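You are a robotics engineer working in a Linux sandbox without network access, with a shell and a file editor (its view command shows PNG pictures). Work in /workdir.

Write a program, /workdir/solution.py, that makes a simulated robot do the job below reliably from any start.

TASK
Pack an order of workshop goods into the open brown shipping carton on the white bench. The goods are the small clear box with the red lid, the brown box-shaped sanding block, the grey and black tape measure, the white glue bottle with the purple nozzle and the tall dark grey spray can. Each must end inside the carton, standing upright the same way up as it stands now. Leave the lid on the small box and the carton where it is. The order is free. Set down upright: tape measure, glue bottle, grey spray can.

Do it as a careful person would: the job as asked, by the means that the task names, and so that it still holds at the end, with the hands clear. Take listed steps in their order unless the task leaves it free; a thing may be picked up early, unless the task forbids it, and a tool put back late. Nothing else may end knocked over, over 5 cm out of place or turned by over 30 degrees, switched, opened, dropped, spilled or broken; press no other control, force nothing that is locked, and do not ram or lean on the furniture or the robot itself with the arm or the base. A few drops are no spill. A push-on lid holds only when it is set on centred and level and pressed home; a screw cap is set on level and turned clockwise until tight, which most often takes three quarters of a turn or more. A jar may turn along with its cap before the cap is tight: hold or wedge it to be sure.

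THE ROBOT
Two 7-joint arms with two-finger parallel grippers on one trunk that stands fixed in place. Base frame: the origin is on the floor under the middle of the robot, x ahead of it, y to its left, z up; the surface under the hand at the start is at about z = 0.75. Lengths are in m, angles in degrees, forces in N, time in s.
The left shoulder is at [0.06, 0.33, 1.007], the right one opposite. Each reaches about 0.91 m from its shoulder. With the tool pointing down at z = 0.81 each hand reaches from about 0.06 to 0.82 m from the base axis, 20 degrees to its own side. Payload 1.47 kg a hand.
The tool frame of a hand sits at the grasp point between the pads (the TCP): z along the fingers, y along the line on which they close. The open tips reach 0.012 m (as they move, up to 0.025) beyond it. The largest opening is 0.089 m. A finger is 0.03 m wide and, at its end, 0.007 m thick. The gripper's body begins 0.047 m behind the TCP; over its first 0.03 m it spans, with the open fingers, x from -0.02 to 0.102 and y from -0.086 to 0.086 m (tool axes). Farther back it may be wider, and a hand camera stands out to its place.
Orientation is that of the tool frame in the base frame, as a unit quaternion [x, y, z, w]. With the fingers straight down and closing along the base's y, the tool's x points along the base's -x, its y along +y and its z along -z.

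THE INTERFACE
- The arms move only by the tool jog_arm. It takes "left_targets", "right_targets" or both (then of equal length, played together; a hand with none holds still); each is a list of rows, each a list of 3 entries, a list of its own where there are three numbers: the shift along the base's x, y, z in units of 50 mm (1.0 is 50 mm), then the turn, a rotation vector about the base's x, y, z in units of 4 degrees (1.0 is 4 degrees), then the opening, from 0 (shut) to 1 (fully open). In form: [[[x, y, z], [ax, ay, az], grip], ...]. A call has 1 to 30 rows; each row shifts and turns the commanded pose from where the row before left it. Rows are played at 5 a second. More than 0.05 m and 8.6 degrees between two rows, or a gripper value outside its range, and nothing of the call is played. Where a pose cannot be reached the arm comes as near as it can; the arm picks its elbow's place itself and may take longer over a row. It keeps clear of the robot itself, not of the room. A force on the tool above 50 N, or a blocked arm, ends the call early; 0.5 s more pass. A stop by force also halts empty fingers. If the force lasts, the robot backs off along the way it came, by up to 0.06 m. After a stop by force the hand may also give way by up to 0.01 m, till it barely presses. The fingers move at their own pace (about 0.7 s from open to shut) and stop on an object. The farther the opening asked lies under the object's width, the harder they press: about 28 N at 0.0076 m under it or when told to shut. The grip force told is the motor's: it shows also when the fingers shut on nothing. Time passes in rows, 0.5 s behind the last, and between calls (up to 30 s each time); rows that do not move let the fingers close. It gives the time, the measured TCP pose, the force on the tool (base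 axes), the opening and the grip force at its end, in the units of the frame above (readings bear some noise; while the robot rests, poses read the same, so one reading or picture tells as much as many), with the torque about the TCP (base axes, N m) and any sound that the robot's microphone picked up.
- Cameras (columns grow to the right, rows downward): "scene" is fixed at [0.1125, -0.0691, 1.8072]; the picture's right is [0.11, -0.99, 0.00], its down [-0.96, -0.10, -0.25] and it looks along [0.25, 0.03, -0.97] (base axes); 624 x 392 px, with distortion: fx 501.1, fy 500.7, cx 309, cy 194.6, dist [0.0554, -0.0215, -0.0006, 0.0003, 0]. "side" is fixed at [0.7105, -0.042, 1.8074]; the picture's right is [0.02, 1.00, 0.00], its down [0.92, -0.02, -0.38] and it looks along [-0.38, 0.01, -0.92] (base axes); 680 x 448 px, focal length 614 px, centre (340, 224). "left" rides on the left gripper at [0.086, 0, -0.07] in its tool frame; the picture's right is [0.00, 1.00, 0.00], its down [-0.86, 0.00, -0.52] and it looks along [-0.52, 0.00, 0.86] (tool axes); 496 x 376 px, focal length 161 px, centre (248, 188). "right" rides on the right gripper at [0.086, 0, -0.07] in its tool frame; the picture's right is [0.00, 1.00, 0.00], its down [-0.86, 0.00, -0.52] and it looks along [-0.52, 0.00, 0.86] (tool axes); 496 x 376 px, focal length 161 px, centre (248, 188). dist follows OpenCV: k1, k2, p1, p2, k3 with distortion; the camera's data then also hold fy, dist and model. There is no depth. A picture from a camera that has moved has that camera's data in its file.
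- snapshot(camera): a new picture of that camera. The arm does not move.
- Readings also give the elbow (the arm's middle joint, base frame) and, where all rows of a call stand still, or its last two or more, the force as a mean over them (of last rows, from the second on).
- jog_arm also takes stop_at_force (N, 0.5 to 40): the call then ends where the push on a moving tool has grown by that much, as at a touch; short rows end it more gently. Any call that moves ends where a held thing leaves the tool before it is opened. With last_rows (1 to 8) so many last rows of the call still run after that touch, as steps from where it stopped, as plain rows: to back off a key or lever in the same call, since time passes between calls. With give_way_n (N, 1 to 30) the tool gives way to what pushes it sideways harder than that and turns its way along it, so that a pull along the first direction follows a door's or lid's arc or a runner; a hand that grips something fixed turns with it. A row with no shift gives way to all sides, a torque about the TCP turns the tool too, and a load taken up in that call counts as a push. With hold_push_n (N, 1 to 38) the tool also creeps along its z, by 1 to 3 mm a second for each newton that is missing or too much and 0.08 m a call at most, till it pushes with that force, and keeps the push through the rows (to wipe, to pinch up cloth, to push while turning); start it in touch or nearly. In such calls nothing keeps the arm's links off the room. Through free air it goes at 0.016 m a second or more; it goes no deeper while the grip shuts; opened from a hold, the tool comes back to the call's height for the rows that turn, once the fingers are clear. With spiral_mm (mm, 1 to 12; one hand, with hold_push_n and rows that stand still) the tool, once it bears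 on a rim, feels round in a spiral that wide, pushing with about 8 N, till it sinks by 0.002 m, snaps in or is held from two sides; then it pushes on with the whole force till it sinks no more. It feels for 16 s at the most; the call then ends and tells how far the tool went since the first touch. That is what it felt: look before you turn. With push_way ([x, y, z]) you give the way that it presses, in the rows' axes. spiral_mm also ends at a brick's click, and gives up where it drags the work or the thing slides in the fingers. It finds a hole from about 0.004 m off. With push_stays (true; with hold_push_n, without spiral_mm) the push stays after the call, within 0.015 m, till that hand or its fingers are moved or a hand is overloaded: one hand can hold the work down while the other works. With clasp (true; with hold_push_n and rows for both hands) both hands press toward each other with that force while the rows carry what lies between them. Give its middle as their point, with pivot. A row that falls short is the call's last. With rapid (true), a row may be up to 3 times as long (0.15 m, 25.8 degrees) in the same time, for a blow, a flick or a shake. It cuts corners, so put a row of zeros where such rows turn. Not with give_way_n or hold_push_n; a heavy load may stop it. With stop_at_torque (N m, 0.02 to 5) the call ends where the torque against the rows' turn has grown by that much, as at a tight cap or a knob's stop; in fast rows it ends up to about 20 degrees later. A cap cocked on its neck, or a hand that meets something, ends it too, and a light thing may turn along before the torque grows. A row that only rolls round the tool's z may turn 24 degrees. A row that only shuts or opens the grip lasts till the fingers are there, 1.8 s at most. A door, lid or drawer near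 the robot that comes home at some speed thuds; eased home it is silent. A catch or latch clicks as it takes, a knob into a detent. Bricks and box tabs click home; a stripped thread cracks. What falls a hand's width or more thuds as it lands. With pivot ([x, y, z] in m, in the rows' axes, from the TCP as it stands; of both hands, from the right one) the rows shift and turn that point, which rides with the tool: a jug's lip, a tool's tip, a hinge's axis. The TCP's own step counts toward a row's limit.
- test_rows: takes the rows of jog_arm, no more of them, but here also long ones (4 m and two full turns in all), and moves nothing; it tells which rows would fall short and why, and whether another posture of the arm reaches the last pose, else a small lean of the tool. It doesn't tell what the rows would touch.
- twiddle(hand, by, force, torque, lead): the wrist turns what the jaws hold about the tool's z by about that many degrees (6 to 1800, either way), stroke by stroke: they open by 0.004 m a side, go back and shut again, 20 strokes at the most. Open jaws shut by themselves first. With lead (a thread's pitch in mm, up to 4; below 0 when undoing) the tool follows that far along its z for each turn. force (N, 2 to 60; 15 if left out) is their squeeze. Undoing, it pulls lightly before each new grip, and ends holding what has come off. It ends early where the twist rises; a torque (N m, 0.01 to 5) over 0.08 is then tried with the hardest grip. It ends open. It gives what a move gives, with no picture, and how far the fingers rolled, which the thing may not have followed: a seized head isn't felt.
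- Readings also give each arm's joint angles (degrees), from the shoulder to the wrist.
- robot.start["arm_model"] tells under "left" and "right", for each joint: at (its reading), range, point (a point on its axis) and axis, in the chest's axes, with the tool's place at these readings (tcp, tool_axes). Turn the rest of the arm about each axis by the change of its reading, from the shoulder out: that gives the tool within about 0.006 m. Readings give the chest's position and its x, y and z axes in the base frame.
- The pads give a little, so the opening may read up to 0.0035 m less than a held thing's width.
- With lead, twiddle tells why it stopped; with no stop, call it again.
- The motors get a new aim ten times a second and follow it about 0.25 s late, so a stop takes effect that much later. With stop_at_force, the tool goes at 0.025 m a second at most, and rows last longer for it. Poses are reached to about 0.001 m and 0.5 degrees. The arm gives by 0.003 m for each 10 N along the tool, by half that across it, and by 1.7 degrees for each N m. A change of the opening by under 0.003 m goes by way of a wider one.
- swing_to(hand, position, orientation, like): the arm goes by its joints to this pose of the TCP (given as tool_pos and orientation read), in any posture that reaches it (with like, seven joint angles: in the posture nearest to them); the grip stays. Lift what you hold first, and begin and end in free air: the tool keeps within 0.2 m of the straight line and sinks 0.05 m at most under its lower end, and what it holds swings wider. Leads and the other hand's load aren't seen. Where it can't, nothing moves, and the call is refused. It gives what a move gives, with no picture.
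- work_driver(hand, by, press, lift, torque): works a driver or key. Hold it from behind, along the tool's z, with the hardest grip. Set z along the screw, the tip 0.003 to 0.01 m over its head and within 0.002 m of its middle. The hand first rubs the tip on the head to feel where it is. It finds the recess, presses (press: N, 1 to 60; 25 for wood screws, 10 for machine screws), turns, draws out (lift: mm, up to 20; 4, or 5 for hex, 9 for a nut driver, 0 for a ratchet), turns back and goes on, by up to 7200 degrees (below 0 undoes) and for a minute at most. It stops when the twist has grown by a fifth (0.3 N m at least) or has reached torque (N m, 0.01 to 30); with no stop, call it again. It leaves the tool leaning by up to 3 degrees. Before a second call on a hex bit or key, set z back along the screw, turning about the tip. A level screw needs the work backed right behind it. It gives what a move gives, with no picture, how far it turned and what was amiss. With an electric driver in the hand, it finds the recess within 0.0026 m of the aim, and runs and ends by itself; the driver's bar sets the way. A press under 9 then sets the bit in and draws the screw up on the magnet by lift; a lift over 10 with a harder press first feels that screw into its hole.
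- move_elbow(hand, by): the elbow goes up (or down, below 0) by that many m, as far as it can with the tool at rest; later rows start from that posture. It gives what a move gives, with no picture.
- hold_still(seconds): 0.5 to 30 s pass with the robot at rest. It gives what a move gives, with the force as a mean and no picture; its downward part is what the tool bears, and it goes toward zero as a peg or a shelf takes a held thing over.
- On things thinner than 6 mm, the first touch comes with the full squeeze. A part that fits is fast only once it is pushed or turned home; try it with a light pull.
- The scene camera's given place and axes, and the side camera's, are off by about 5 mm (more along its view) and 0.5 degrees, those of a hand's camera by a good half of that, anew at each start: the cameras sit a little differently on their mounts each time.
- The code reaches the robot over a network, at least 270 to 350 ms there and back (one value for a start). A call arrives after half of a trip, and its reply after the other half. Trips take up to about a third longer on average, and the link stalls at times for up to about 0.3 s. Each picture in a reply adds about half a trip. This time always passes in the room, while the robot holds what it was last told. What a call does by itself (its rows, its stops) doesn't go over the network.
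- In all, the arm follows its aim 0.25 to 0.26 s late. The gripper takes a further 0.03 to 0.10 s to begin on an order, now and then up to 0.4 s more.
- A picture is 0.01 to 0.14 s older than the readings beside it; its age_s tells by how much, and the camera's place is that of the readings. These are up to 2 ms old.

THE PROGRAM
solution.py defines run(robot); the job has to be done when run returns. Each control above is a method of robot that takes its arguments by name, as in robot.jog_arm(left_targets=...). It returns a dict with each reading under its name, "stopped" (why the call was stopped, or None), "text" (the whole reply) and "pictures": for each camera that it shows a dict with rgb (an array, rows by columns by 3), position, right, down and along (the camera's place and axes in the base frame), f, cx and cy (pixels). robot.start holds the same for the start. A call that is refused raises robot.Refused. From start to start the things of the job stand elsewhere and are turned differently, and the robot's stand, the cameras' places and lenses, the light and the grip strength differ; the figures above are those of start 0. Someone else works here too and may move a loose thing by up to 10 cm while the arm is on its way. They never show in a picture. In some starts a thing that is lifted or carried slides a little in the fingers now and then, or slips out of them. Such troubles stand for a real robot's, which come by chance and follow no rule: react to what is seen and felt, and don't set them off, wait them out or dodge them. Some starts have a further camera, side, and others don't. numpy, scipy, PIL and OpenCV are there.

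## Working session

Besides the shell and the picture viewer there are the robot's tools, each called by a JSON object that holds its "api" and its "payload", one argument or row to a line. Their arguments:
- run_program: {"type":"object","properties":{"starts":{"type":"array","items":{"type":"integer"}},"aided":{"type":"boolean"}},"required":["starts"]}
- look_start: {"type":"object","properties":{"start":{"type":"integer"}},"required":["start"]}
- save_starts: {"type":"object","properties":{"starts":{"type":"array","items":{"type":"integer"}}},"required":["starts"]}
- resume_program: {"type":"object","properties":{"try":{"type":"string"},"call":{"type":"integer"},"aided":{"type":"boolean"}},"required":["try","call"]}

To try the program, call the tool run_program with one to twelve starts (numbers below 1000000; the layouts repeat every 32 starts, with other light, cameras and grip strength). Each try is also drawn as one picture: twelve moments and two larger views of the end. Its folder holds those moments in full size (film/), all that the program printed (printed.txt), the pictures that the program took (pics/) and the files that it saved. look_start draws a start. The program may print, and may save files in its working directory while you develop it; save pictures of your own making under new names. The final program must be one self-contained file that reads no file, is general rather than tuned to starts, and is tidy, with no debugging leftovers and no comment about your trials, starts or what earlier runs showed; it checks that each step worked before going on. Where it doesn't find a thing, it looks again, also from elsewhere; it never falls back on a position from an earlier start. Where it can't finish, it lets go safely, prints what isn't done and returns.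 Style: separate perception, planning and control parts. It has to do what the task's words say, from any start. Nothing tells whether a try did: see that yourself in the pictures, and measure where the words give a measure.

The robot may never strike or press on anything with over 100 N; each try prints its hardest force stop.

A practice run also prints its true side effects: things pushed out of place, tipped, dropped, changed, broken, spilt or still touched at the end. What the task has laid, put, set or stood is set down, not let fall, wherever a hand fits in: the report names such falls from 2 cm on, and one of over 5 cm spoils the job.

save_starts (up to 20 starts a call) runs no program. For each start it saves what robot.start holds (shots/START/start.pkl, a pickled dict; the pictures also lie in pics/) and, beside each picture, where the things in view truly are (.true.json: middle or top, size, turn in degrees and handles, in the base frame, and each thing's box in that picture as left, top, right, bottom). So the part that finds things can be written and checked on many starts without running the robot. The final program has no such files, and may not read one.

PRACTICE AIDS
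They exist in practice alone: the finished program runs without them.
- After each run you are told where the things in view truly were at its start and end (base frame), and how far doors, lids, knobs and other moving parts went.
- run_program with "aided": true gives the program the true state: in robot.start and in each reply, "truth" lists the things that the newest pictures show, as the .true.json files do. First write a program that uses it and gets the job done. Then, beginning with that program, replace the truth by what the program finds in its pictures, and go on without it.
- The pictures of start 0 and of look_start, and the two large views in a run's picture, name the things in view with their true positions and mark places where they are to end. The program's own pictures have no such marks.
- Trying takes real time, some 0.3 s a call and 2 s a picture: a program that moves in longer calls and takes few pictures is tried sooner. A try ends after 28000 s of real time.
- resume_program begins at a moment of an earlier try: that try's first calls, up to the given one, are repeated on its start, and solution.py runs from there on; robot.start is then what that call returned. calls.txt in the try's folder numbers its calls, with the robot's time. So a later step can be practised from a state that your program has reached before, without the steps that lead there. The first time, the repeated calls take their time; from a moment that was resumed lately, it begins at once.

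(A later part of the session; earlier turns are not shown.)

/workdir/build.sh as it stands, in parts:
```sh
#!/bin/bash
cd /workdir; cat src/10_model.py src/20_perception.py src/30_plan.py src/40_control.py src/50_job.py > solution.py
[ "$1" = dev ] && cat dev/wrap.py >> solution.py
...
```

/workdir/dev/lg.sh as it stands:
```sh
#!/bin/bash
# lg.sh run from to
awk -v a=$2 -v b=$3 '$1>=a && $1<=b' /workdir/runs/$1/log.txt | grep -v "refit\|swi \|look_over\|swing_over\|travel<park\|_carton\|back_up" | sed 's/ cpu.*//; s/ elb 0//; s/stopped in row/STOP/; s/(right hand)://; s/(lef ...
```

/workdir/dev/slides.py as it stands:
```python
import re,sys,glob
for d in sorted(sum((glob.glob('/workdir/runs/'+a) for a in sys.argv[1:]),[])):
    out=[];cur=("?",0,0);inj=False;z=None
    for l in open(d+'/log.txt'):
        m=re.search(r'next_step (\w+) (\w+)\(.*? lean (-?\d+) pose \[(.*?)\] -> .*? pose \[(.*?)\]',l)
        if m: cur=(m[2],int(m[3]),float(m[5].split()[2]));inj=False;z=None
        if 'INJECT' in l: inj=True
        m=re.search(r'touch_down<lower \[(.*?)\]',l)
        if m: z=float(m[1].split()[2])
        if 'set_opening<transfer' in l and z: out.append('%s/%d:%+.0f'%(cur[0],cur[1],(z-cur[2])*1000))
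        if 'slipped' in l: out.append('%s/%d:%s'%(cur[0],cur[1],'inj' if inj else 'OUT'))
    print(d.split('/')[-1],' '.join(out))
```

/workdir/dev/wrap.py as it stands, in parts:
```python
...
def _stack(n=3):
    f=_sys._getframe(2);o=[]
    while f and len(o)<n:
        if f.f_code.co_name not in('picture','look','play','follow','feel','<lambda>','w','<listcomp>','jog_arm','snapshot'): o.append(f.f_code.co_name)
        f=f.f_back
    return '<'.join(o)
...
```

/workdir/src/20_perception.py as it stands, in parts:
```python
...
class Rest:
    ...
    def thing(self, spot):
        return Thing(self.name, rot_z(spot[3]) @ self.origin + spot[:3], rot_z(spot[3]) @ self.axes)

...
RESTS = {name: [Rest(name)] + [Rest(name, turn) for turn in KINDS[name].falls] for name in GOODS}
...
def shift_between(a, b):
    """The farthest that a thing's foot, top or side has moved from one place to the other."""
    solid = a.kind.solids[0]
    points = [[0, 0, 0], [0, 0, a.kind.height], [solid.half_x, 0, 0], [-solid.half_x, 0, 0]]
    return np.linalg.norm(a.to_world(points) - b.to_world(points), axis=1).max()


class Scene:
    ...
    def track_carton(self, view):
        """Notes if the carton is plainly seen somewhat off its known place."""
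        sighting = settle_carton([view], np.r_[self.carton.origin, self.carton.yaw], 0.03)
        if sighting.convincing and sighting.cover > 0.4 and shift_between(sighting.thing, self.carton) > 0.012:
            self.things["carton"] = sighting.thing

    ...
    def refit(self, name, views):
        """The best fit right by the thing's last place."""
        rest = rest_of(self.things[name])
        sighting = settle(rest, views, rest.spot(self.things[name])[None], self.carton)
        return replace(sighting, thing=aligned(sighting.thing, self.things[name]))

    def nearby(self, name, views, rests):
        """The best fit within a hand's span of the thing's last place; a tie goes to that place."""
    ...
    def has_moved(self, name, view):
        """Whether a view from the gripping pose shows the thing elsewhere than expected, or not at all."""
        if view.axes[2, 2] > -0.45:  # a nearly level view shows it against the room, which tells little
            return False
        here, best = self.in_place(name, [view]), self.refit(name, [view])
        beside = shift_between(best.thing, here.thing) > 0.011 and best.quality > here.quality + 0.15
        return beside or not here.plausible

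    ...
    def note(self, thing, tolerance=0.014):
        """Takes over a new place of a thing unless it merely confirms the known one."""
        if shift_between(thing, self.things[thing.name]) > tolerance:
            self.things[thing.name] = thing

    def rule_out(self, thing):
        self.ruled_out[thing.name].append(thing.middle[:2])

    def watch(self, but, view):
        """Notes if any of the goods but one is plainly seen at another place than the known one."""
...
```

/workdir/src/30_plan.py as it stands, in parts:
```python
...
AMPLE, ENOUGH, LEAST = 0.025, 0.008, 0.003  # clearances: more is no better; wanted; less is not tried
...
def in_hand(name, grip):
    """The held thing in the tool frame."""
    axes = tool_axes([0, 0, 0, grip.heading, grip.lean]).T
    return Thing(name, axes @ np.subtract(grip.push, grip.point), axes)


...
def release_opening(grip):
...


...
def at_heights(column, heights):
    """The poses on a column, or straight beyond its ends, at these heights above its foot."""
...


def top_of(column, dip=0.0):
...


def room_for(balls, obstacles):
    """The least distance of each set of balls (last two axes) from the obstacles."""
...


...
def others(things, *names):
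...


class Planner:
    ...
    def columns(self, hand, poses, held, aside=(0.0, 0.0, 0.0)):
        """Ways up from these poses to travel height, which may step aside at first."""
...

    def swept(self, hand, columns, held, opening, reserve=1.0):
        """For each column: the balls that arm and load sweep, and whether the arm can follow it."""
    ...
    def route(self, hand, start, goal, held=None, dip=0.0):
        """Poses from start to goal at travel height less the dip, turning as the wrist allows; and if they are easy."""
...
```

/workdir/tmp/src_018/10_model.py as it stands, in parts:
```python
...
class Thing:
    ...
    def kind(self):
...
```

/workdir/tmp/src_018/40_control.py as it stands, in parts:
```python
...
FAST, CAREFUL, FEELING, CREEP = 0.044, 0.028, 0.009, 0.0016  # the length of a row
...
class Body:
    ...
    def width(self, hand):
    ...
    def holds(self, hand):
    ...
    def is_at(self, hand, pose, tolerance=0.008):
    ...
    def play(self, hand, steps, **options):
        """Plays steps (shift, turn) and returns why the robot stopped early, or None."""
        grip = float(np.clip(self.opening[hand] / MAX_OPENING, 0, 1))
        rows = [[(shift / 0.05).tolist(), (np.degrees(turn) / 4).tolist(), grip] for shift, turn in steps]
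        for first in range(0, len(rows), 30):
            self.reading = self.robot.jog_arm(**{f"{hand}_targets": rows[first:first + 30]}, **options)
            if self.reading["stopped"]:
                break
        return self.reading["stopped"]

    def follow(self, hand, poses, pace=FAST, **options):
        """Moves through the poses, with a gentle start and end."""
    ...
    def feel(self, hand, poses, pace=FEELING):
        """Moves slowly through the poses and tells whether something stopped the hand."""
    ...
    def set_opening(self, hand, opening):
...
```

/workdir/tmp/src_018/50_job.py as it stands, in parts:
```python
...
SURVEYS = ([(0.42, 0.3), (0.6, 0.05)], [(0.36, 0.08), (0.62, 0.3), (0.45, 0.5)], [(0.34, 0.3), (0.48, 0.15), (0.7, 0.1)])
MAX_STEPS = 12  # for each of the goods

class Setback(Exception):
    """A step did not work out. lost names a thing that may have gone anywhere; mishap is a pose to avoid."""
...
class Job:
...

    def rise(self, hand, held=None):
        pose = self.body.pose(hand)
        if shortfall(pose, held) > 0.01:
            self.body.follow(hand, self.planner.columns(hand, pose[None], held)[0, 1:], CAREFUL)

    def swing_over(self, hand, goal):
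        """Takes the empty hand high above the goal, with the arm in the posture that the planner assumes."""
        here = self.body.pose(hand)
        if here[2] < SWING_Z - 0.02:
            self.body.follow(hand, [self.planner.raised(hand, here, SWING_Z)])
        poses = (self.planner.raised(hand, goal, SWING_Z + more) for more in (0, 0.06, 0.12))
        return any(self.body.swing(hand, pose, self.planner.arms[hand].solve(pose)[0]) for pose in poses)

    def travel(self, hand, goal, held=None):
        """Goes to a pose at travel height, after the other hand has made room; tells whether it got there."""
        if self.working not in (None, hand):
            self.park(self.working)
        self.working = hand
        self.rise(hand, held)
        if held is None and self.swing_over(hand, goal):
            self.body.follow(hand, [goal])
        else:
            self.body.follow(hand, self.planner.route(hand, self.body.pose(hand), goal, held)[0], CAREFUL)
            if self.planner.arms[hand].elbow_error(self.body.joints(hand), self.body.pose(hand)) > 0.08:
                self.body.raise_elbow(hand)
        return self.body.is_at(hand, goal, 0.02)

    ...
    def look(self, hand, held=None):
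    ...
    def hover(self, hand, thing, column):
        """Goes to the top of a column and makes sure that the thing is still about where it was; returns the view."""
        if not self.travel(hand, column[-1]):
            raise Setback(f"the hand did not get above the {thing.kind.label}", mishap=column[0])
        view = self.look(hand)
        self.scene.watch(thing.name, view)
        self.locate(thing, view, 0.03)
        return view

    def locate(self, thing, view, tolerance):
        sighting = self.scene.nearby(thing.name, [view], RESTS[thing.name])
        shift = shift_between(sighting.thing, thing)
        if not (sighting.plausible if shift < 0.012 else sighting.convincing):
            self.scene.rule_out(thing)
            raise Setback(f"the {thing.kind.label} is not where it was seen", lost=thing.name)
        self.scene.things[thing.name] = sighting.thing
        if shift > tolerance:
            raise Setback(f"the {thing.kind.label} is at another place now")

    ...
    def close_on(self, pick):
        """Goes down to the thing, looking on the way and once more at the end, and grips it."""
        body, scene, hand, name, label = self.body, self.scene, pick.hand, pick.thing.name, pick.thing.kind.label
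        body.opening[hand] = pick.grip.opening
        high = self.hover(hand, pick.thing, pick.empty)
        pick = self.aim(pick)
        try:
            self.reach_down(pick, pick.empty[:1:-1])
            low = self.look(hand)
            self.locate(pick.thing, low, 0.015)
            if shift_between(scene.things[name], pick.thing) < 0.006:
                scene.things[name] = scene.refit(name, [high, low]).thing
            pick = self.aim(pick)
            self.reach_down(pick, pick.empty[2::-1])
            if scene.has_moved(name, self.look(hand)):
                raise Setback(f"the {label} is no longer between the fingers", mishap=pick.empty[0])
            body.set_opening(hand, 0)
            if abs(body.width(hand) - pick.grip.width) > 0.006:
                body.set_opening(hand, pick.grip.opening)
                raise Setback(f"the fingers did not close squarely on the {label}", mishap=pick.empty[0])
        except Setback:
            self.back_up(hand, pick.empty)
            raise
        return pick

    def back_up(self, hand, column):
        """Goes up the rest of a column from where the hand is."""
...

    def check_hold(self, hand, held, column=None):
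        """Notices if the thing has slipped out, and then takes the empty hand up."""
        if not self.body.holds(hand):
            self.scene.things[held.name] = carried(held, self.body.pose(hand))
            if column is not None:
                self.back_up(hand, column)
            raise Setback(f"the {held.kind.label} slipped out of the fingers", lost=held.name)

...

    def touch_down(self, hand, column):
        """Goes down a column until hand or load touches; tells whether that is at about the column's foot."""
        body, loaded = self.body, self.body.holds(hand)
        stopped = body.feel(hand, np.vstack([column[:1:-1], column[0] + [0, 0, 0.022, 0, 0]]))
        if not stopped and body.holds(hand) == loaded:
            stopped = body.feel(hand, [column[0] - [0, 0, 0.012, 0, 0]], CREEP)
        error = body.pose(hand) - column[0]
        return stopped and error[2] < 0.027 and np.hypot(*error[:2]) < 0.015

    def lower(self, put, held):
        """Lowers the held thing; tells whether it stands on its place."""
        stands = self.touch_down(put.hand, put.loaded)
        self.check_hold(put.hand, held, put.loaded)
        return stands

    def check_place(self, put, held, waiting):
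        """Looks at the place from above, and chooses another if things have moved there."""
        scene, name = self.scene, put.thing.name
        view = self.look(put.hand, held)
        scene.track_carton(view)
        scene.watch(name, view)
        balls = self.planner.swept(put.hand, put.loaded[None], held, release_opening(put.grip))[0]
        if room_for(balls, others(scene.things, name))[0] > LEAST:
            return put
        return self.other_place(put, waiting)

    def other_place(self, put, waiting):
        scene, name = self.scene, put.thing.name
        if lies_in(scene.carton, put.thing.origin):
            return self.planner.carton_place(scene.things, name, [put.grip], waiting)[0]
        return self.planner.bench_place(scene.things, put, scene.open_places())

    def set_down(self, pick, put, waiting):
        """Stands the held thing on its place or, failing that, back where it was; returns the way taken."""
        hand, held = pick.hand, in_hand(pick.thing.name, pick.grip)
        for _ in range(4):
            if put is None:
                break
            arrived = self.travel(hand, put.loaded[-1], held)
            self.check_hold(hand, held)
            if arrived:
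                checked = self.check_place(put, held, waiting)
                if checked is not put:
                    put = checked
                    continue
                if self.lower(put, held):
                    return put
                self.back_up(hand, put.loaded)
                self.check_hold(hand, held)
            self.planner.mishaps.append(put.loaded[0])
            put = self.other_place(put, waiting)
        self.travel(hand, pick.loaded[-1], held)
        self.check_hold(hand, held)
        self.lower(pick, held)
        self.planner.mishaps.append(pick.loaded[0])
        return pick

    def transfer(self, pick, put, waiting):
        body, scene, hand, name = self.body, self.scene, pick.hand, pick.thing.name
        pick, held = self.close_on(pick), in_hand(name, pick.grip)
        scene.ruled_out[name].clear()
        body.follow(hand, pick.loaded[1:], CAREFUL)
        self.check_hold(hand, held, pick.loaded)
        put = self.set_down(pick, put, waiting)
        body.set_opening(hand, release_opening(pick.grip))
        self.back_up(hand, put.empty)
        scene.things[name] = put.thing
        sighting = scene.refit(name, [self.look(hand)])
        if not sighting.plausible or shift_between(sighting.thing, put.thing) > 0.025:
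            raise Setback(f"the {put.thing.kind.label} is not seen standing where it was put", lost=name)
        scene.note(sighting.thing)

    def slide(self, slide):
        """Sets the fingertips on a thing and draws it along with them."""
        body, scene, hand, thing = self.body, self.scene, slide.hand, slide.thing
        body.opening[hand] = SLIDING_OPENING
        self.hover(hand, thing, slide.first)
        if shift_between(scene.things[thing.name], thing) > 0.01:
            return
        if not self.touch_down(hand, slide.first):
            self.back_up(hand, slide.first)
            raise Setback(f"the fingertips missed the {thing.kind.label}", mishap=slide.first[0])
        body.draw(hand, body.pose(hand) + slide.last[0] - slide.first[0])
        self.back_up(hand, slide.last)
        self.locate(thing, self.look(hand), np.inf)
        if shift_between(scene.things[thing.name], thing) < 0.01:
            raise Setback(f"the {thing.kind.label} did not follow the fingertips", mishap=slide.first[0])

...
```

```bash
cd /workdir && python3 - <<'E'
def sub(f,a,b,n=1):
    s=open(f).read();assert s.count(a)>=1,(f,a);assert n!=1 or s.count(a)==1,(f,a,s.count(a));open(f,'w').write(s.replace(a,b))
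def between(f,a,b,new):
    s=open(f).read();i=s.index(a);j=s.index(b,i);open(f,'w').write(s[:i]+new+s[j:])
J='src/50_job.py'
sub(J,"MAX_STEPS = 12  # for each of the goods","MAX_STEPS = 16    # for each of the goods\nMAX_SLIDE = 0.055  # a thing that has slid farther down is no longer between the fingers")
between(J,"    def rise(","    def swing_over(",'''    def rise(self, hand, column, dip=0.0):
        """Goes up a column from where the hand is, to travel height less the dip."""
        pose, top = self.body.pose(hand), top_of(column, dip)
        if top[2] > pose[2] + 0.01:
            heights = np.linspace(min(pose[2] + 0.02, top[2]), top[2], 12) - column[0, 2]
            self.body.follow(hand, np.vstack([pose + [0, 0, 0.01, 0, 0], at_heights(column, heights)]), CAREFUL)

    def descend(self, hand, column, height, pace=FEELING):
        """Feels its way down a column to a height above its foot; tells whether something stopped the hand."""
        heights = np.linspace(self.body.pose(hand)[2] - column[0, 2], height, 12)
        return self.body.feel(hand, at_heights(column, heights), pace)

''')
sub(J,'''    def travel(self, hand, goal, held=None):
        """Goes to a pose at travel height, after the other hand has made room; tells whether it got there."""''',
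'''    def travel(self, hand, goal, held=None, dip=0.0):
        """Goes to a pose at travel height less the dip, once the other hand has made room; tells if it got there."""''')
sub(J,"        self.rise(hand, held)\n","        self.rise(hand, self.planner.columns(hand, self.body.pose(hand)[None], held)[0], dip)\n")
sub(J,"self.planner.route(hand, self.body.pose(hand), goal, held)[0]","self.planner.route(hand, self.body.pose(hand), goal, held, dip)[0]")
between(J,"    def locate(","    def check_hold(",'''    def locate(self, thing, view, tolerance=0.03):
        """Notes the thing's place as the view shows it; returns how far that is from the expected one."""
        sighting = self.scene.nearby(thing.name, [view], RESTS[thing.name])
        shift = shift_between(sighting.thing, thing)
        if not (sighting.plausible if shift < 0.012 else sighting.convincing):
            self.scene.rule_out(thing)
            raise Setback(f"the {thing.kind.label} is not where it was seen", lost=thing.name)
        self.scene.things[thing.name] = sighting.thing
        if shift > tolerance:
            raise Setback(f"the {thing.kind.label} is at another place now")
        return shift

    def aim(self, pick):
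        """The pick, corrected to the thing's newest place."""
        things, name = self.scene.things, pick.thing.name
        corrected = self.planner.pick(pick.hand, things[name], pick.grip, others(things, name), reserve=0.4)
        if corrected is None or corrected.room < min(pick.room - 0.004, ENOUGH):
            raise Setback(f"this grip on the {pick.thing.kind.label} lacks room", mishap=pick.empty[0])
        return corrected

    def reach_down(self, pick, height):
        hand, column = pick.hand, pick.empty
        if self.descend(hand, column, height) or not self.body.is_at(hand, at_heights(column, height)):
            raise Setback(f"the hand was stopped on its way to the {pick.thing.kind.label}", mishap=column[0])

    def home_in(self, pick, high_view):
        """Brings the open hand low over the thing and corrects its aim until a look confirms it."""
        for _ in range(3):
            pick = self.aim(pick)
            self.reach_down(pick, LOOK_HEIGHT)
            view = self.look(pick.hand)
            shift = self.locate(pick.thing, view)
            if shift < 0.006 and high_view:
                self.scene.things[pick.thing.name] = self.scene.refit(pick.thing.name, [high_view, view]).thing
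            if shift < 0.012:
                return self.aim(pick)
            high_view = None
        raise Setback(f"the place of the {pick.thing.kind.label} stays in doubt", mishap=pick.empty[0])

    def close_on(self, pick):
        """Goes down to the thing, looking on the way and once more at the end, and grips it."""
        body, hand, label = self.body, pick.hand, pick.thing.kind.label
        body.opening[hand] = pick.grip.opening
        view = self.hover(hand, pick.thing, pick.empty)
        try:
            pick = self.home_in(pick, view)
            self.reach_down(pick, 0.0)
            if self.scene.has_moved(pick.thing.name, self.look(hand)):
                raise Setback(f"the {label} is no longer between the fingers", mishap=pick.empty[0])
            body.set_opening(hand, 0)
            if abs(body.width(hand) - pick.grip.width) > 0.006:
                body.set_opening(hand, pick.grip.opening)
                raise Setback(f"the fingers did not close squarely on the {label}", mishap=pick.empty[0])
        except Setback:
            self.rise(hand, pick.empty)
            raise
        return pick

''')
sub(J,"MAX_STEPS = 16    # for each of the goods\n","MAX_STEPS = 16       # for each of the goods\nLOOK_HEIGHT = 0.078  # the hand looks again from this far above its gripping pose\n")
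sub(J,"MAX_SLIDE = 0.055  #","MAX_SLIDE = 0.055    #")
sub(J,"        self.locate(thing, view, 0.03)","        self.locate(thing, view)")
between(J,"    def touch_down(","    def check_place(",'''    def touch_down(self, hand, column):
        """Goes down a column until hand or load rests on something; returns how far above its foot, or infinity.

        A load that slides in the fingers feels like a touch, so an early touch has to be felt twice.
        """
        body, loaded = self.body, self.body.holds(hand)
        touch, height = np.inf, body.pose(hand)[2] - column[0, 2]
        for _ in range(8):
            if height < 0.027 or touch < np.inf:
                stopped = self.descend(hand, column, max(height - 0.04, -0.018), CREEP)
            else:
                stopped = self.descend(hand, column, 0.022)
            height = body.pose(hand)[2] - column[0, 2]
            if body.holds(hand) != loaded or (height < -0.014 and not stopped):
                break
            if stopped and (height < 0.004 or touch - height < 0.005):
                return height if body.is_at(hand, at_heights(column, height), 0.012) else np.inf
            touch = height if stopped else np.inf
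        return np.inf

    def lower(self, put, held, trusting):
        """Lowers the held thing; tells whether it stands on its place.

        It touches down early if it has slid, but also if it meets a neighbour: that takes trust in the place.
        """
        height = self.touch_down(put.hand, put.loaded)
        self.check_hold(put.hand, held, put.loaded)
        return height < (MAX_SLIDE if trusting else 0.025)

''')
between(J,"    def set_down(","    def slide(",'''    def set_down(self, pick, put, waiting):
        """Stands the held thing on its place or, failing that, back where it was; returns the way taken."""
        hand, held, planner = pick.hand, in_hand(pick.thing.name, pick.grip), self.planner
        dip, missed = planner.dip(pick, put, others(self.scene.things, held.name)), False
        self.rise(hand, pick.loaded, dip)
        self.check_hold(hand, held, pick.loaded)
        for _ in range(4):
            arrived = self.travel(hand, top_of(put.loaded, dip), held, dip)
            self.check_hold(hand, held)
            if not arrived or self.place_is_free(put, held):
                if arrived and self.lower(put, held, trusting=missed or put.room > 0.012):
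                    return put
                planner.mishaps.append(put.loaded[0])
                missed = True
                if arrived:
                    self.rise(hand, put.loaded)
                    self.check_hold(hand, held)
            put, dip = self.other_place(put, waiting), 0.0
            if put is None:
                break
        self.travel(hand, pick.loaded[-1], held)
        self.check_hold(hand, held)
        self.lower(pick, held, trusting=True)
        planner.mishaps.append(pick.loaded[0])
        return pick

    def transfer(self, pick, put, waiting):
        body, scene, hand, name = self.body, self.scene, pick.hand, pick.thing.name
        pick = self.close_on(pick)
        scene.ruled_out[name].clear()
        put = self.set_down(pick, put, waiting)
        off = (body.pose(hand) - put.loaded[0])[:3] * [1, 1, 0]
        scene.things[name] = expected = replace(put.thing, origin=put.thing.origin + off)
        body.set_opening(hand, release_opening(pick.grip))
        self.rise(hand, put.empty)
        sighting = scene.refit(name, [self.look(hand)])
        if not sighting.plausible or shift_between(sighting.thing, expected) > 0.025:
            raise Setback(f"the {put.thing.kind.label} is not seen standing where it was put", lost=name)
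        scene.note(sighting.thing)

''')
between(J,"    def check_place(","    def other_place(",'''    def place_is_free(self, put, held):
        """Looks at the place from above, for things may have moved there."""
        scene, name = self.scene, put.thing.name
        view = self.look(put.hand, held)
        scene.track_carton(view)
        scene.watch(name, view)
        balls = self.planner.swept(put.hand, put.loaded[None], held, release_opening(put.grip))[0]
        return room_for(balls, others(scene.things, name))[0] > LEAST

''')
sub(J,"if not self.touch_down(hand, slide.first):","if self.touch_down(hand, slide.first) > 0.025:")
sub(J,"self.back_up(","self.rise(",0)
C='src/40_control.py'
sub(C,'''            self.reading = self.robot.jog_arm(**{f"{hand}_targets": rows[first:first + 30]}, **options)
''','''            try:
                self.reading = self.robot.jog_arm(**{f"{hand}_targets": rows[first:first + 30]}, **options)
            except self.robot.Refused as refusal:
                return str(refusal)
''')
E
grep -n "back_up\|check_place" src/*.py dev/*.sh dev/wrap.py dev/slides.py; ./build.sh dev; time python3 dev/tplan.py 0 1 3 4 5 6 7 8 9 10 11 12 13 15 16 17
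```

```text
dev/lg.sh:3:awk -v a=$2 -v b=$3 '$1>=a && $1<=b' /workdir/runs/$1/log.txt | grep -v "refit\|swi \|look_over\|swing_over\|travel<park\|_carton\|back_up" | sed 's/ cpu.*//; s/ elb 0//; s/stopped in row/STOP/; s/(right hand)://; s/(left hand)://; s/the force on the tool changed.*/force/; s/  */ /g' | cut -c1-${4:-200}
built dev
0 box(25,10,0°) block(25,16,0°) tape(19,17,0°) glue(24,16,-1035°) can(25,23,15°) 23s
1 box(25,10,0°) block(25,12,0°) tape(25,18,0°) glue(10,10,1030°) can(25,23,15°) 19s
3 block(24,26,15°) box(25,10,0°) tape(25,18,0°) glue/L>bench(25,47,1030°) glue(25,15,-1035°) can(25,22,0°) 37s
4 box(25,10,0°) block(23,15,0°) tape/L>bench(12,59,30°) tape(25,18,0°) glue/L>bench(25,64,1030°) glue(25,20,-1035°) can(25,20,0°) 29s
5 box(25,23,0°) block(25,14,0°) tape(25,12,30°) glue(25,19,1030°) can(25,21,0°) 24s
6 box(25,23,0°) block(25,14,0°) tape(25,12,30°) glue/L>bench(25,34,1030°) glue(25,20,-1035°) can(25,18,30°) 24s
7 box(24,10,0°) block(25,16,0°) tape(25,18,0°) glue(25,20,-1035°) can(25,20,0°) 18s
8 box(25,13,0°) block(24,14,15°) tape(25,16,0°) glue(25,15,-1035°) can(25,22,30°) 18s
9 box(24,10,0°) block(24,16,0°) tape(25,18,0°) glue(25,10,1030°) can(25,21,15°) 19s
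10 box(25,16,0°) block(25,14,0°) tape(25,16,0°) glue(25,19,1030°) can(25,21,30°) 22s
11 box(25,13,0°) block(8,11,0°) tape(25,12,30°) glue(25,30,30°) can(25,20,30°) 22s
12 box(25,10,0°) block(25,14,0°) tape(25,18,0°) glue(11,19,1030°) can(25,20,0°) 19s
13 box(25,13,0°) block(25,12,0°) tape(25,14,-30°) glue(25,22,1045°) can(25,22,0°) 21s
15 block(11,19,15°) box(25,8,0°) tape(10,26,0°) glue(25,11,-1035°) can(25,23,0°) 38s
16 box(25,16,0°) block(18,10,0°) tape(25,10,0°) glue(25,26,30°) can(25,22,30°) 17s
17 box(25,10,0°) block(25,12,0°) tape(25,18,0°) glue(25,27,30°) can(25,21,15°) 18s
real	6m7.172s
user	5m55.827s
sys	0m8.515s
```

{"api": "run_program", "payload": {
  "starts": [7,25,39,57,4,15],
  "aided": true
}}

```text
start 7: the program ran to its end; ended at 434 s after 144 calls; force stops 0; side effects: none; picture: runs/020_start7/film.png
truly, at the start (base frame, m): peg box middle [0.35, -0.34, 0.78], turned -90.0 degrees; carton top [0.638, -0.272, 0.756], turned -4.0 degrees; sanding block middle [0.343, -0.18, 0.765], turned -44.0 degrees; tape measure middle [0.412, -0.008, 0.783], turned 76.0 degrees; glue bottle middle [0.418, 0.387, 0.837], turned -56.0 degrees; grey primer can middle [0.501, 0.071, 0.857], turned 179.0 degrees; lid middle [0.35, -0.34, 0.809], turned -90.0 degrees; open cardboard box middle [0.64, -0.275, 0.86], turned -4.0 degrees; measuring jug middle [0.685, 0.24, 0.822], turned -30.0 degrees; latex dish middle [0.7, 0.065, 0.775], turned -90.0 degrees; pale coir ply middle [0.415, -0.529, 0.752], its own corners [[0.246, -0.465, 0.752], [0.249, -0.564, 0.752], [0.582, -0.626, 0.752], [0.587, -0.443, 0.752]], 100% lying open; long coir sheet middle [0.425, -0.529, 0.751], its own corners [[0.226, -0.464, 0.751], [0.228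, -0.564, 0.751], [0.622, -0.626, 0.751], [0.629, -0.446, 0.751]], 100% lying open; tiny coir wisp middle [0.266, -0.448, 0.754]
truly, at the end (base frame, m): peg box middle [0.703, -0.244, 0.786], turned -155.0 degrees; carton top [0.638, -0.272, 0.756], turned -4.0 degrees; sanding block middle [0.559, -0.315, 0.771], turned -124.0 degrees; tape measure middle [0.577, -0.207, 0.789], turned 131.0 degrees; glue bottle middle [0.632, -0.344, 0.843], turned 149.0 degrees; grey primer can middle [0.73, -0.345, 0.863], turned 10.0 degrees; narrow coir offcut middle [0.305, -0.682, 0.753], its own corners [[0.263, -0.677, 0.753], [0.275, -0.709, 0.753], [0.343, -0.685, 0.753], [0.339, -0.658, 0.753]], 100% lying open; pointed coir offcut middle [0.267, -0.682, 0.751], its own corners [[0.189, -0.684, 0.751], [0.189, -0.69, 0.751], [0.347, -0.683, 0.751], [0.342, -0.654, 0.751]], 100% lying open; pale coir ply middle [0.415, -0.529, 0.752], its own corners [[0.246, -0.465, 0.752], [0.249, -0.564, 0.752], [0.582, -0.626, 0.752], [0.587, -0.443, 0.752]], 100% lying open; tiny coir wisp middle [0.266, -0.448, 0.754]; long coir sheet middle [0.425, -0.529, 0.751], its own corners [[0.226, -0.464, 0.751], [0.228, -0.564, 0.751], [0.622, -0.626, 0.751], [0.629, -0.446, 0.751]], 100% lying open; coir fluff middle [0.237, -0.783, 0.758]; shaggy coir mat middle [0.367, -0.768, 0.751], its own corners [[0.171, -0.732, 0.748], [0.178, -0.805, 0.749], [0.558, -0.811, 0.752], [0.563, -0.726, 0.752]], 100% lying open
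331 Looking again: the spray can slipped out of the fingers.
434 All goods stand in the carton.

start 25: the program ran to its end; ended at 649 s after 198 calls; force stops 0; side effects: none; picture: runs/020_start25/film.png
truly, at the start (base frame, m): peg box middle [0.3, -0.29, 0.78], turned -90.0 degrees; carton top [0.57, -0.101, 0.756], turned -90.0 degrees; sanding block middle [0.358, -0.1, 0.765], turned 82.0 degrees; tape measure middle [0.264, -0.126, 0.783], turned 106.0 degrees; glue bottle middle [0.441, 0.334, 0.837], turned -56.0 degrees; grey primer can middle [0.321, 0.339, 0.857], turned 127.0 degrees; open cardboard box middle [0.567, -0.103, 0.86], turned -90.0 degrees; measuring jug middle [0.635, 0.29, 0.822], turned -30.0 degrees; lid middle [0.3, -0.29, 0.809], turned -90.0 degrees; latex dish middle [0.65, 0.116, 0.775], turned -90.0 degrees; long coir sheet middle [0.375, -0.479, 0.751], its own corners [[0.176, -0.414, 0.751], [0.178, -0.514, 0.751], [0.572, -0.576, 0.751], [0.579, -0.396, 0.751]], 100% lying open; pale coir ply middle [0.365, -0.479, 0.752], its own corners [[0.196, -0.415, 0.752], [0.199, -0.514, 0.752], [0.532, -0.576, 0.752], [0.537, -0.393, 0.752]], 100% lying open; fine coir wisp middle [0.56, -0.64, 0.754]
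truly, at the end (base frame, m): peg box middle [0.527, -0.152, 0.786], turned -105.0 degrees; carton top [0.57, -0.101, 0.756], turned -90.0 degrees; sanding block middle [0.599, -0.01, 0.771], turned 60.0 degrees; tape measure middle [0.626, -0.166, 0.789], turned -15.0 degrees; glue bottle middle [0.524, -0.005, 0.843], turned 51.0 degrees; grey primer can middle [0.642, -0.1, 0.863], turned 40.0 degrees; narrow coir offcut middle [0.255, -0.632, 0.753], its own corners [[0.213, -0.627, 0.753], [0.225, -0.659, 0.753], [0.293, -0.635, 0.753], [0.289, -0.608, 0.753]], 100% lying open; pointed coir offcut middle [0.217, -0.632, 0.751], its own corners [[0.139, -0.634, 0.751], [0.139, -0.64, 0.751], [0.297, -0.633, 0.751], [0.292, -0.604, 0.751]], 100% lying open; shaggy coir mat middle [0.317, -0.718, 0.751], its own corners [[0.121, -0.682, 0.748], [0.129, -0.755, 0.749], [0.508, -0.761, 0.752], [0.513, -0.676, 0.752]], 100% lying open; pale coir ply middle [0.365, -0.479, 0.752], its own corners [[0.196, -0.415, 0.752], [0.199, -0.514, 0.752], [0.532, -0.576, 0.752], [0.537, -0.393, 0.752]], 100% lying open; long coir sheet middle [0.375, -0.479, 0.751], its own corners [[0.176, -0.414, 0.751], [0.178, -0.514, 0.751], [0.572, -0.576, 0.751], [0.579, -0.396, 0.751]], 100% lying open; coir fluff middle [0.187, -0.733, 0.758]; tiny coir wisp middle [0.216, -0.398, 0.754]
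407 Looking again: the glue bottle slipped out of the fingers.
649 All goods stand in the carton.

start 39: the program ran to its end; ended at 417 s after 122 calls; force stops 0; side effects: none; picture: runs/020_start39/film.png
truly, at the start (base frame, m): peg box middle [0.35, -0.34, 0.78], turned -90.0 degrees; carton top [0.638, -0.272, 0.756], turned -4.0 degrees; sanding block middle [0.343, -0.18, 0.765], turned -44.0 degrees; tape measure middle [0.412, -0.008, 0.783], turned 76.0 degrees; glue bottle middle [0.418, 0.387, 0.837], turned -56.0 degrees; grey primer can middle [0.501, 0.071, 0.857], turned 179.0 degrees; lid middle [0.35, -0.34, 0.809], turned -90.0 degrees; latex dish middle [0.7, 0.065, 0.775], turned -90.0 degrees; measuring jug middle [0.685, 0.24, 0.822], turned -30.0 degrees; open cardboard box middle [0.64, -0.275, 0.86], turned -4.0 degrees; tiny coir wisp middle [0.266, -0.448, 0.754]; pale coir ply middle [0.415, -0.529, 0.752], its own corners [[0.246, -0.465, 0.752], [0.249, -0.564, 0.752], [0.582, -0.626, 0.752], [0.587, -0.443, 0.752]], 100% lying open; long coir sheet middle [0.425, -0.529, 0.751], its own corners [[0.226, -0.464, 0.751], [0.228, -0.564, 0.751], [0.622, -0.626, 0.751], [0.629, -0.446, 0.751]], 100% lying open
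truly, at the end (base frame, m): peg box middle [0.588, -0.284, 0.786], turned 26.0 degrees; carton top [0.638, -0.272, 0.756], turned -4.0 degrees; sanding block middle [0.734, -0.225, 0.771], turned 41.0 degrees; tape measure middle [0.718, -0.33, 0.789], turned -48.0 degrees; glue bottle middle [0.667, -0.346, 0.843], turned 129.0 degrees; grey primer can middle [0.569, -0.185, 0.863], turned 85.0 degrees; narrow coir offcut middle [0.305, -0.682, 0.753], its own corners [[0.263, -0.677, 0.753], [0.275, -0.709, 0.753], [0.343, -0.685, 0.753], [0.339, -0.658, 0.753]], 100% lying open; pointed coir offcut middle [0.267, -0.682, 0.751], its own corners [[0.189, -0.684, 0.751], [0.189, -0.69, 0.751], [0.347, -0.683, 0.751], [0.342, -0.654, 0.751]], 100% lying open; pale coir ply middle [0.415, -0.529, 0.752], its own corners [[0.246, -0.465, 0.752], [0.249, -0.564, 0.752], [0.582, -0.626, 0.752], [0.587, -0.443, 0.752]], 100% lying open; tiny coir wisp middle [0.266, -0.448, 0.754]; long coir sheet middle [0.425, -0.529, 0.751], its own corners [[0.226, -0.464, 0.751], [0.228, -0.564, 0.751], [0.622, -0.626, 0.751], [0.629, -0.446, 0.751]], 100% lying open; coir fluff middle [0.237, -0.783, 0.758]; shaggy coir mat middle [0.367, -0.768, 0.751], its own corners [[0.171, -0.732, 0.748], [0.178, -0.805, 0.749], [0.558, -0.811, 0.752], [0.563, -0.726, 0.752]], 100% lying open
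417 All goods stand in the carton.

start 57: the program ran to its end; ended at 502 s after 157 calls; force stops 0; side effects: none; picture: runs/020_start57/film.png
truly, at the start (base frame, m): peg box middle [0.3, -0.29, 0.78], turned -90.0 degrees; carton top [0.57, -0.101, 0.756], turned -90.0 degrees; sanding block middle [0.358, -0.1, 0.765], turned 82.0 degrees; tape measure middle [0.264, -0.126, 0.783], turned 106.0 degrees; glue bottle middle [0.441, 0.334, 0.837], turned -56.0 degrees; grey primer can middle [0.321, 0.339, 0.858], turned 124.0 degrees; open cardboard box middle [0.567, -0.103, 0.86], turned -90.0 degrees; latex dish middle [0.65, 0.116, 0.775], turned -90.0 degrees; lid middle [0.3, -0.29, 0.809], turned -90.0 degrees; measuring jug middle [0.635, 0.29, 0.822], turned -30.0 degrees; long coir sheet middle [0.375, -0.479, 0.751], its own corners [[0.176, -0.414, 0.751], [0.178, -0.514, 0.751], [0.572, -0.576, 0.751], [0.579, -0.396, 0.751]], 100% lying open
truly, at the end (base frame, m): carton top [0.57, -0.101, 0.756], turned -90.0 degrees; sanding block middle [0.541, -0.189, 0.771], turned -60.0 degrees; tape measure middle [0.629, -0.184, 0.789], turned -60.0 degrees; glue bottle middle [0.514, -0.006, 0.843], turned -49.0 degrees; grey primer can middle [0.501, -0.086, 0.863], turned -146.0 degrees; narrow coir offcut middle [0.255, -0.632, 0.753], its own corners [[0.213, -0.627, 0.753], [0.225, -0.659, 0.753], [0.293, -0.635, 0.753], [0.289, -0.608, 0.753]], 100% lying open; pointed coir offcut middle [0.217, -0.632, 0.751], its own corners [[0.139, -0.634, 0.751], [0.139, -0.64, 0.751], [0.297, -0.633, 0.751], [0.292, -0.604, 0.751]], 100% lying open; shaggy coir mat middle [0.317, -0.718, 0.751], its own corners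 [[0.121, -0.682, 0.748], [0.129, -0.755, 0.749], [0.508, -0.761, 0.752], [0.513, -0.676, 0.752]], 100% lying open; pale coir ply middle [0.365, -0.479, 0.752], its own corners [[0.196, -0.415, 0.752], [0.199, -0.514, 0.752], [0.532, -0.576, 0.752], [0.537, -0.393, 0.752]], 100% lying open; long coir sheet middle [0.375, -0.479, 0.751], its own corners [[0.176, -0.414, 0.751], [0.178, -0.514, 0.751], [0.572, -0.576, 0.751], [0.579, -0.396, 0.751]], 100% lying open; coir fluff middle [0.187, -0.733, 0.758]; tiny coir wisp middle [0.216, -0.398, 0.754]
502 All goods stand in the carton.

start 4: the program ran to its end; ended at 528 s after 168 calls; force stops 0; side effects: none; picture: runs/020_start4/film.png
truly, at the start (base frame, m): peg box middle [0.35, -0.29, 0.78], turned -90.0 degrees; carton top [0.62, -0.101, 0.756], turned -90.0 degrees; sanding block middle [0.357, -0.081, 0.765], turned 35.0 degrees; tape measure middle [0.542, 0.134, 0.783], turned 39.0 degrees; glue bottle middle [0.434, 0.436, 0.837], turned 135.0 degrees; grey primer can middle [0.382, 0.025, 0.857], turned -133.0 degrees; open cardboard box middle [0.617, -0.104, 0.86], turned -90.0 degrees; lid middle [0.35, -0.29, 0.809], turned -90.0 degrees; measuring jug middle [0.685, 0.29, 0.822], turned -30.0 degrees; tiny coir wisp middle [0.266, -0.398, 0.754]; latex dish middle [0.7, 0.116, 0.775], turned -90.0 degrees; pale coir ply middle [0.415, -0.479, 0.752], its own corners [[0.246, -0.415, 0.752], [0.249, -0.514, 0.752], [0.582, -0.576, 0.752], [0.587, -0.393, 0.752]], 100% lying open; long coir sheet middle [0.425, -0.479, 0.751], its own corners [[0.226, -0.414, 0.751], [0.228, -0.514, 0.751], [0.622, -0.576, 0.751], [0.629, -0.396, 0.751]], 100% lying open
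truly, at the end (base frame, m): peg box middle [0.663, -0.043, 0.786], turned 75.0 degrees; carton top [0.62, -0.101, 0.756], turned -90.0 degrees; sanding block middle [0.629, -0.191, 0.771], turned -103.0 degrees; tape measure middle [0.562, -0.019, 0.789], turned 149.0 degrees; glue bottle middle [0.552, -0.169, 0.843], turned -118.0 degrees; grey primer can middle [0.544, -0.087, 0.863], turned -133.0 degrees; narrow coir offcut middle [0.305, -0.632, 0.753], its own corners [[0.263, -0.627, 0.753], [0.275, -0.659, 0.753], [0.343, -0.635, 0.753], [0.339, -0.608, 0.753]], 100% lying open; pointed coir offcut middle [0.267, -0.632, 0.751], its own corners [[0.189, -0.634, 0.751], [0.189, -0.64, 0.751], [0.347, -0.633, 0.751], [0.342, -0.604, 0.751]], 100% lying open; coir fluff middle [0.237, -0.733, 0.758]; shaggy coir mat middle [0.367, -0.718, 0.751], its own corners [[0.171, -0.682, 0.748], [0.178, -0.755, 0.749], [0.558, -0.761, 0.752], [0.563, -0.676, 0.752]], 100% lying open; pale coir ply middle [0.415, -0.479, 0.752], its own corners [[0.246, -0.415, 0.752], [0.249, -0.514, 0.752], [0.582, -0.576, 0.752], [0.587, -0.393, 0.752]], 100% lying open; long coir sheet middle [0.425, -0.479, 0.751], its own corners [[0.226, -0.414, 0.751], [0.228, -0.514, 0.751], [0.622, -0.576, 0.751], [0.629, -0.396, 0.751]], 100% lying open; tiny coir wisp middle [0.266, -0.398, 0.754]
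404 Looking again: this grip on the glue bottle lacks room.
528 All goods stand in the carton.

start 15: the program ran to its end; ended at 708 s after 232 calls; force stops 0; side effects: none; picture: runs/020_start15/film.png
truly, at the start (base frame, m): peg box middle [0.35, -0.39, 0.78], turned -90.0 degrees; carton top [0.69, -0.323, 0.756], turned -176.0 degrees; sanding block middle [0.43, -0.129, 0.765], turned -78.0 degrees; tape measure middle [0.527, -0.096, 0.783], turned -155.0 degrees; glue bottle middle [0.518, 0.142, 0.837], turned -38.0 degrees; grey primer can middle [0.511, -0.009, 0.857], turned 119.0 degrees; lid middle [0.35, -0.39, 0.809], turned -90.0 degrees; pale coir ply middle [0.415, -0.579, 0.752], its own corners [[0.246, -0.515, 0.752], [0.249, -0.614, 0.752], [0.582, -0.676, 0.752], [0.587, -0.493, 0.752]], 100% lying open; long coir sheet middle [0.425, -0.579, 0.751], its own corners [[0.226, -0.514, 0.751], [0.228, -0.614, 0.751], [0.622, -0.676, 0.751], [0.629, -0.496, 0.751]], 100% lying open; measuring jug middle [0.685, 0.19, 0.822], turned -30.0 degrees; latex dish middle [0.7, 0.015, 0.775], turned -90.0 degrees; tiny coir wisp middle [0.266, -0.498, 0.754]; open cardboard box middle [0.688, -0.32, 0.86], turned -176.0 degrees; narrow coir offcut middle [0.305, -0.732, 0.753], its own corners [[0.263, -0.727, 0.753], [0.275, -0.759, 0.753], [0.343, -0.735, 0.753], [0.339, -0.708, 0.753]], 100% lying open; pointed coir offcut middle [0.267, -0.732, 0.751], its own corners [[0.189, -0.734, 0.751], [0.189, -0.74, 0.751], [0.347, -0.733, 0.751], [0.342, -0.704, 0.751]], 100% lying open; fine coir wisp middle [0.609, -0.74, 0.754]
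truly, at the end (base frame, m): peg box middle [0.745, -0.356, 0.786], turned -11.0 degrees; carton top [0.69, -0.323, 0.756], turned -176.0 degrees; sanding block middle [0.599, -0.28, 0.771], turned -41.0 degrees; tape measure middle [0.612, -0.387, 0.789], turned 34.0 degrees; glue bottle middle [0.765, -0.251, 0.843], turned 69.0 degrees; grey primer can middle [0.687, -0.249, 0.863], turned 31.0 degrees; tiny coir wisp middle [0.266, -0.498, 0.754]; narrow coir offcut middle [0.305, -0.732, 0.753], its own corners [[0.263, -0.727, 0.753], [0.275, -0.759, 0.753], [0.343, -0.735, 0.753], [0.339, -0.708, 0.753]], 100% lying open; pointed coir offcut middle [0.267, -0.732, 0.751], its own corners [[0.189, -0.734, 0.751], [0.189, -0.74, 0.751], [0.347, -0.733, 0.751], [0.342, -0.704, 0.751]], 100% lying open; pale coir ply middle [0.415, -0.579, 0.752], its own corners [[0.246, -0.515, 0.752], [0.249, -0.614, 0.752], [0.582, -0.676, 0.752], [0.587, -0.493, 0.752]], 100% lying open; long coir sheet middle [0.425, -0.579, 0.751], its own corners [[0.226, -0.514, 0.751], [0.228, -0.614, 0.751], [0.622, -0.676, 0.751], [0.629, -0.496, 0.751]], 100% lying open
289 Looking again: the glue bottle slipped out of the fingers.
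356 Looking again: the glue bottle slipped out of the fingers.
540 Looking again: the spray can slipped out of the fingers.
600 Looking again: the spray can slipped out of the fingers.
707 All goods stand in the carton.
```

```bash
cd /workdir && sed -i "s/'look','play','follow','feel'/'look','play','follow','feel','descend'/" dev/wrap.py && sed -i "s/touch_down<lower \\\\\[/(?:touch_down<lower|descend<touch_down) \\\\[/; s/for l in open(d+'\/log.txt'):/for l in (open(d+'\/log.txt') if glob.glob(d+'\/log.txt') else []):/" dev/slides.py && python3 dev/slides.py '020*'; dev/lg.sh 020_start15 255 620 170 | grep -v "nearby\| pic \|reach_down\|hover\|has_moved"
```

```text
020_start15 box/0:+0 block/0:+1 tape/15:+8 glue/-35:OUT glue/-35:OUT glue/60:+3 glue/-35:+1 can/0:OUT can/0:OUT can/0:+5
020_start25 box/0:+1 box/0:+1 block/0:+0 tape/0:+6 glue/-35:OUT can/15:+3 glue/70:-2 glue/0:+6
020_start39 box/0:+0 block/0:+0 tape/30:+0 glue/45:+1 can/0:+1
020_start4 box/0:+1 block/0:+1 tape/30:+1 tape/0:+0 glue/30:+1 glue/15:+0 can/0:+0
020_start57 box/0:+2 box/0:+1 block/0:+0 tape/30:+2 glue/-35:+1 can/15:+2
020_start7 box/0:+0 block/0:+9 tape/30:+0 glue/30:+5 can/30:OUT can/30:+2
281 jog r set_opening<close_on [0.508 0.15 0.85 ] [140. -35.] w 0.0411 F [0.7, 0.7, 0.6] 
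284 jog r rise<set_down [0.507 0.152 1.007] [140. -35.] w 0.0 F [-0.2, -0.9, 1.2] elb 1 STOP 8 the held thing left the tool; the comma
287 jog r rise<check_hold [0.489 0.116 1.111] [140. -35.] w 0.0 F [0.6, 0.0, -0.3] elb 1 
289 PRINT Looking again: the glue bottle slipped out of the fingers.
311 find glue(0.516,0.148,141)[e -2,2,1] q0.46 c3.2
311 next_step right glue(0.516,0.148,141)[e -2,2,1] room 25 lean -35 pose [ 0.507 0.156 0.85 2.464 -0.611] -> right glue(0.767,-0.248,-116)[e 249,-394,-76] room 21 lean -
344 jog r set_opening<close_on [0.508 0.155 0.851] [138. -35.] w 0.041 F [-0.3, 0.0, 0.4] 
347 jog r rise<set_down [0.485 0.114 1.115] [138. -35.] w 0.041 F [0.1, -0.2, -3.3] 
350 jog r travel<set_down [ 0.456 -0.114 1.115] [ 40. -35.] w 0.0 F [-0.1, -0.7, 0.5] elb 1 STOP 24 the held thing left the tool; the comm
356 PRINT Looking again: the glue bottle slipped out of the fingers.
376 find glue(0.353,-0.032,-125,lying)[e -4,6,2 tilt90] q0.49 c1.9
376 next_step right glue(0.353,-0.032,-125,lying)[e -4,6,2 tilt90] room 25 lean 60 pose [ 0.36 -0.037 0.779 2.524 -0.524] -> right glue(0.430,0.140,40)[e 73,178,-13 tilt9
406 jog r set_opening<close_on [ 0.362 -0.041 0.778] [143. -30.] w 0.0656 F [-0.3, 1.3, -0.8] elb 1 
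409 jog r rise<set_down [ 0.362 -0.042 0.833] [144. -30.] w 0.0656 F [-0.2, -0.4, -3.1] 
411 jog r travel<set_down [0.397 0.086 0.886] [19. 28.] w 0.0656 F [-0.3, -0.1, -2.8] elb 1 
418 jog r travel<set_down [0.416 0.157 0.885] [-50. 60.] w 0.0656 F [-0.3, 0.2, -2.6] elb 3 
422 jog r descend<touch_down [0.419 0.154 0.853] [-50. 60.] w 0.0656 F [0.0, 0.0, -1.8] elb 3 
425 jog r descend<touch_down [0.425 0.147 0.833] [-50. 60.] w 0.0656 F [0.6, 0.7, -0.2] elb 3 STOP 19 force
430 jog r set_opening<transfer [0.424 0.146 0.833] [-50. 60.] w 0.0794 F [0.5, 0.5, -0.6] elb 3 
432 jog r rise<transfer [0.406 0.129 1.095] [-50. 60.] w 0.0794 F [-0.6, 0.4, -0.5] elb 2 
435 next_step right glue(0.430,0.141,40)[e 1,-0,3] room 25 lean -35 pose [ 0.421 0.133 0.85 -2.705 -0.611] -> right glue(0.767,-0.251,64)[e 338,-392,27] room 21 lean -35 
463 jog r set_opening<close_on [0.419 0.134 0.851] [-155. -35.] w 0.0435 F [1.1, 0.5, 2.5] elb 1 
465 jog r rise<set_down [0.418 0.132 1.113] [-155. -35.] w 0.0435 F [-0.1, 0.8, -2.4] 
469 jog r travel<set_down [ 0.485 -0.098 1.116] [ 68. -35.] w 0.0435 F [0.1, 1.1, -2.1] elb 1 
476 jog r travel<set_down [ 0.645 -0.207 1.116] [-74. -35.] w 0.0435 F [-0.5, -0.8, -1.9] elb 3 
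483 jog r travel<set_down [ 0.756 -0.262 1.115] [-116. -35.] w 0.0424 F [0.1, 0.0, -2.9] elb 3 
486 jog r descend<touch_down [ 0.762 -0.261 0.878] [-116. -35.] w 0.0424 F [0.3, -0.8, -2.7] elb 6 
497 jog r descend<touch_down [ 0.761 -0.263 0.857] [-116. -35.] w 0.042 F [-0.6, 0.0, -1.5] elb 7 STOP 18 force
502 jog r set_opening<transfer [ 0.761 -0.262 0.857] [-116. -35.] w 0.0566 F [-0.6, -0.2, 0.5] elb 7 
503 jog r rise<transfer [ 0.755 -0.262 1.114] [-116. -35.] w 0.0566 F [0.0, -0.7, 0.2] elb 3 
506 next_step right can(0.510,-0.008,0)[e -1,1,0] room 25 lean 0 pose [ 0.51 -0.008 0.932 3.142 0. ] -> right can(0.686,-0.249,-86)[e 175,-240,0] room 21 lean 0 pose [ 0.
533 jog r set_opening<close_on [ 0.511 -0.008 0.933] [180. -0.] w 0.0517 F [-0.8, -0.5, -0.7] 
536 jog r rise<set_down [ 0.512 -0.009 1.079] [-180. -1.] w 0.0 F [-0.3, -0.2, 2.3] STOP 8 the held thing left the tool; the comma
538 jog r rise<check_hold [ 0.496 -0.019 1.193] [-180. 0.] w 0.0 F [0.0, 0.3, -0.2] 
540 PRINT Looking again: the spray can slipped out of the fingers.
560 find can(0.512,-0.007,0)[e -2,1,0] q0.69 c2.7
560 next_step right can(0.512,-0.007,0)[e -2,1,0] room 25 lean 0 pose [ 0.512 -0.007 0.932 3.142 0. ] -> right can(0.686,-0.249,-86)[e 172,-241,0] room 22 lean 0 pose [ 0
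593 jog r set_opening<close_on [ 0.514 -0.006 0.932] [-180. -0.] w 0.0516 F [0.2, -0.1, -0.3] 
596 jog r rise<set_down [ 0.497 -0.019 1.198] [180. 0.] w 0.0 F [-0.5, -0.3, 0.6] STOP 12 the held thing left the tool; the comm
600 PRINT Looking again: the spray can slipped out of the fingers.
620 find can(0.493,-0.020,0)[e -1,2,0] q0.67 c2.4
620 next_step right can(0.493,-0.020,0)[e -1,2,0] room 25 lean 0 pose [ 0.493 -0.02 0.932 3.142 0. ] -> right can(0.686,-0.249,-86)[e 192,-227,0] room 21 lean 0 pose [ 0.
```

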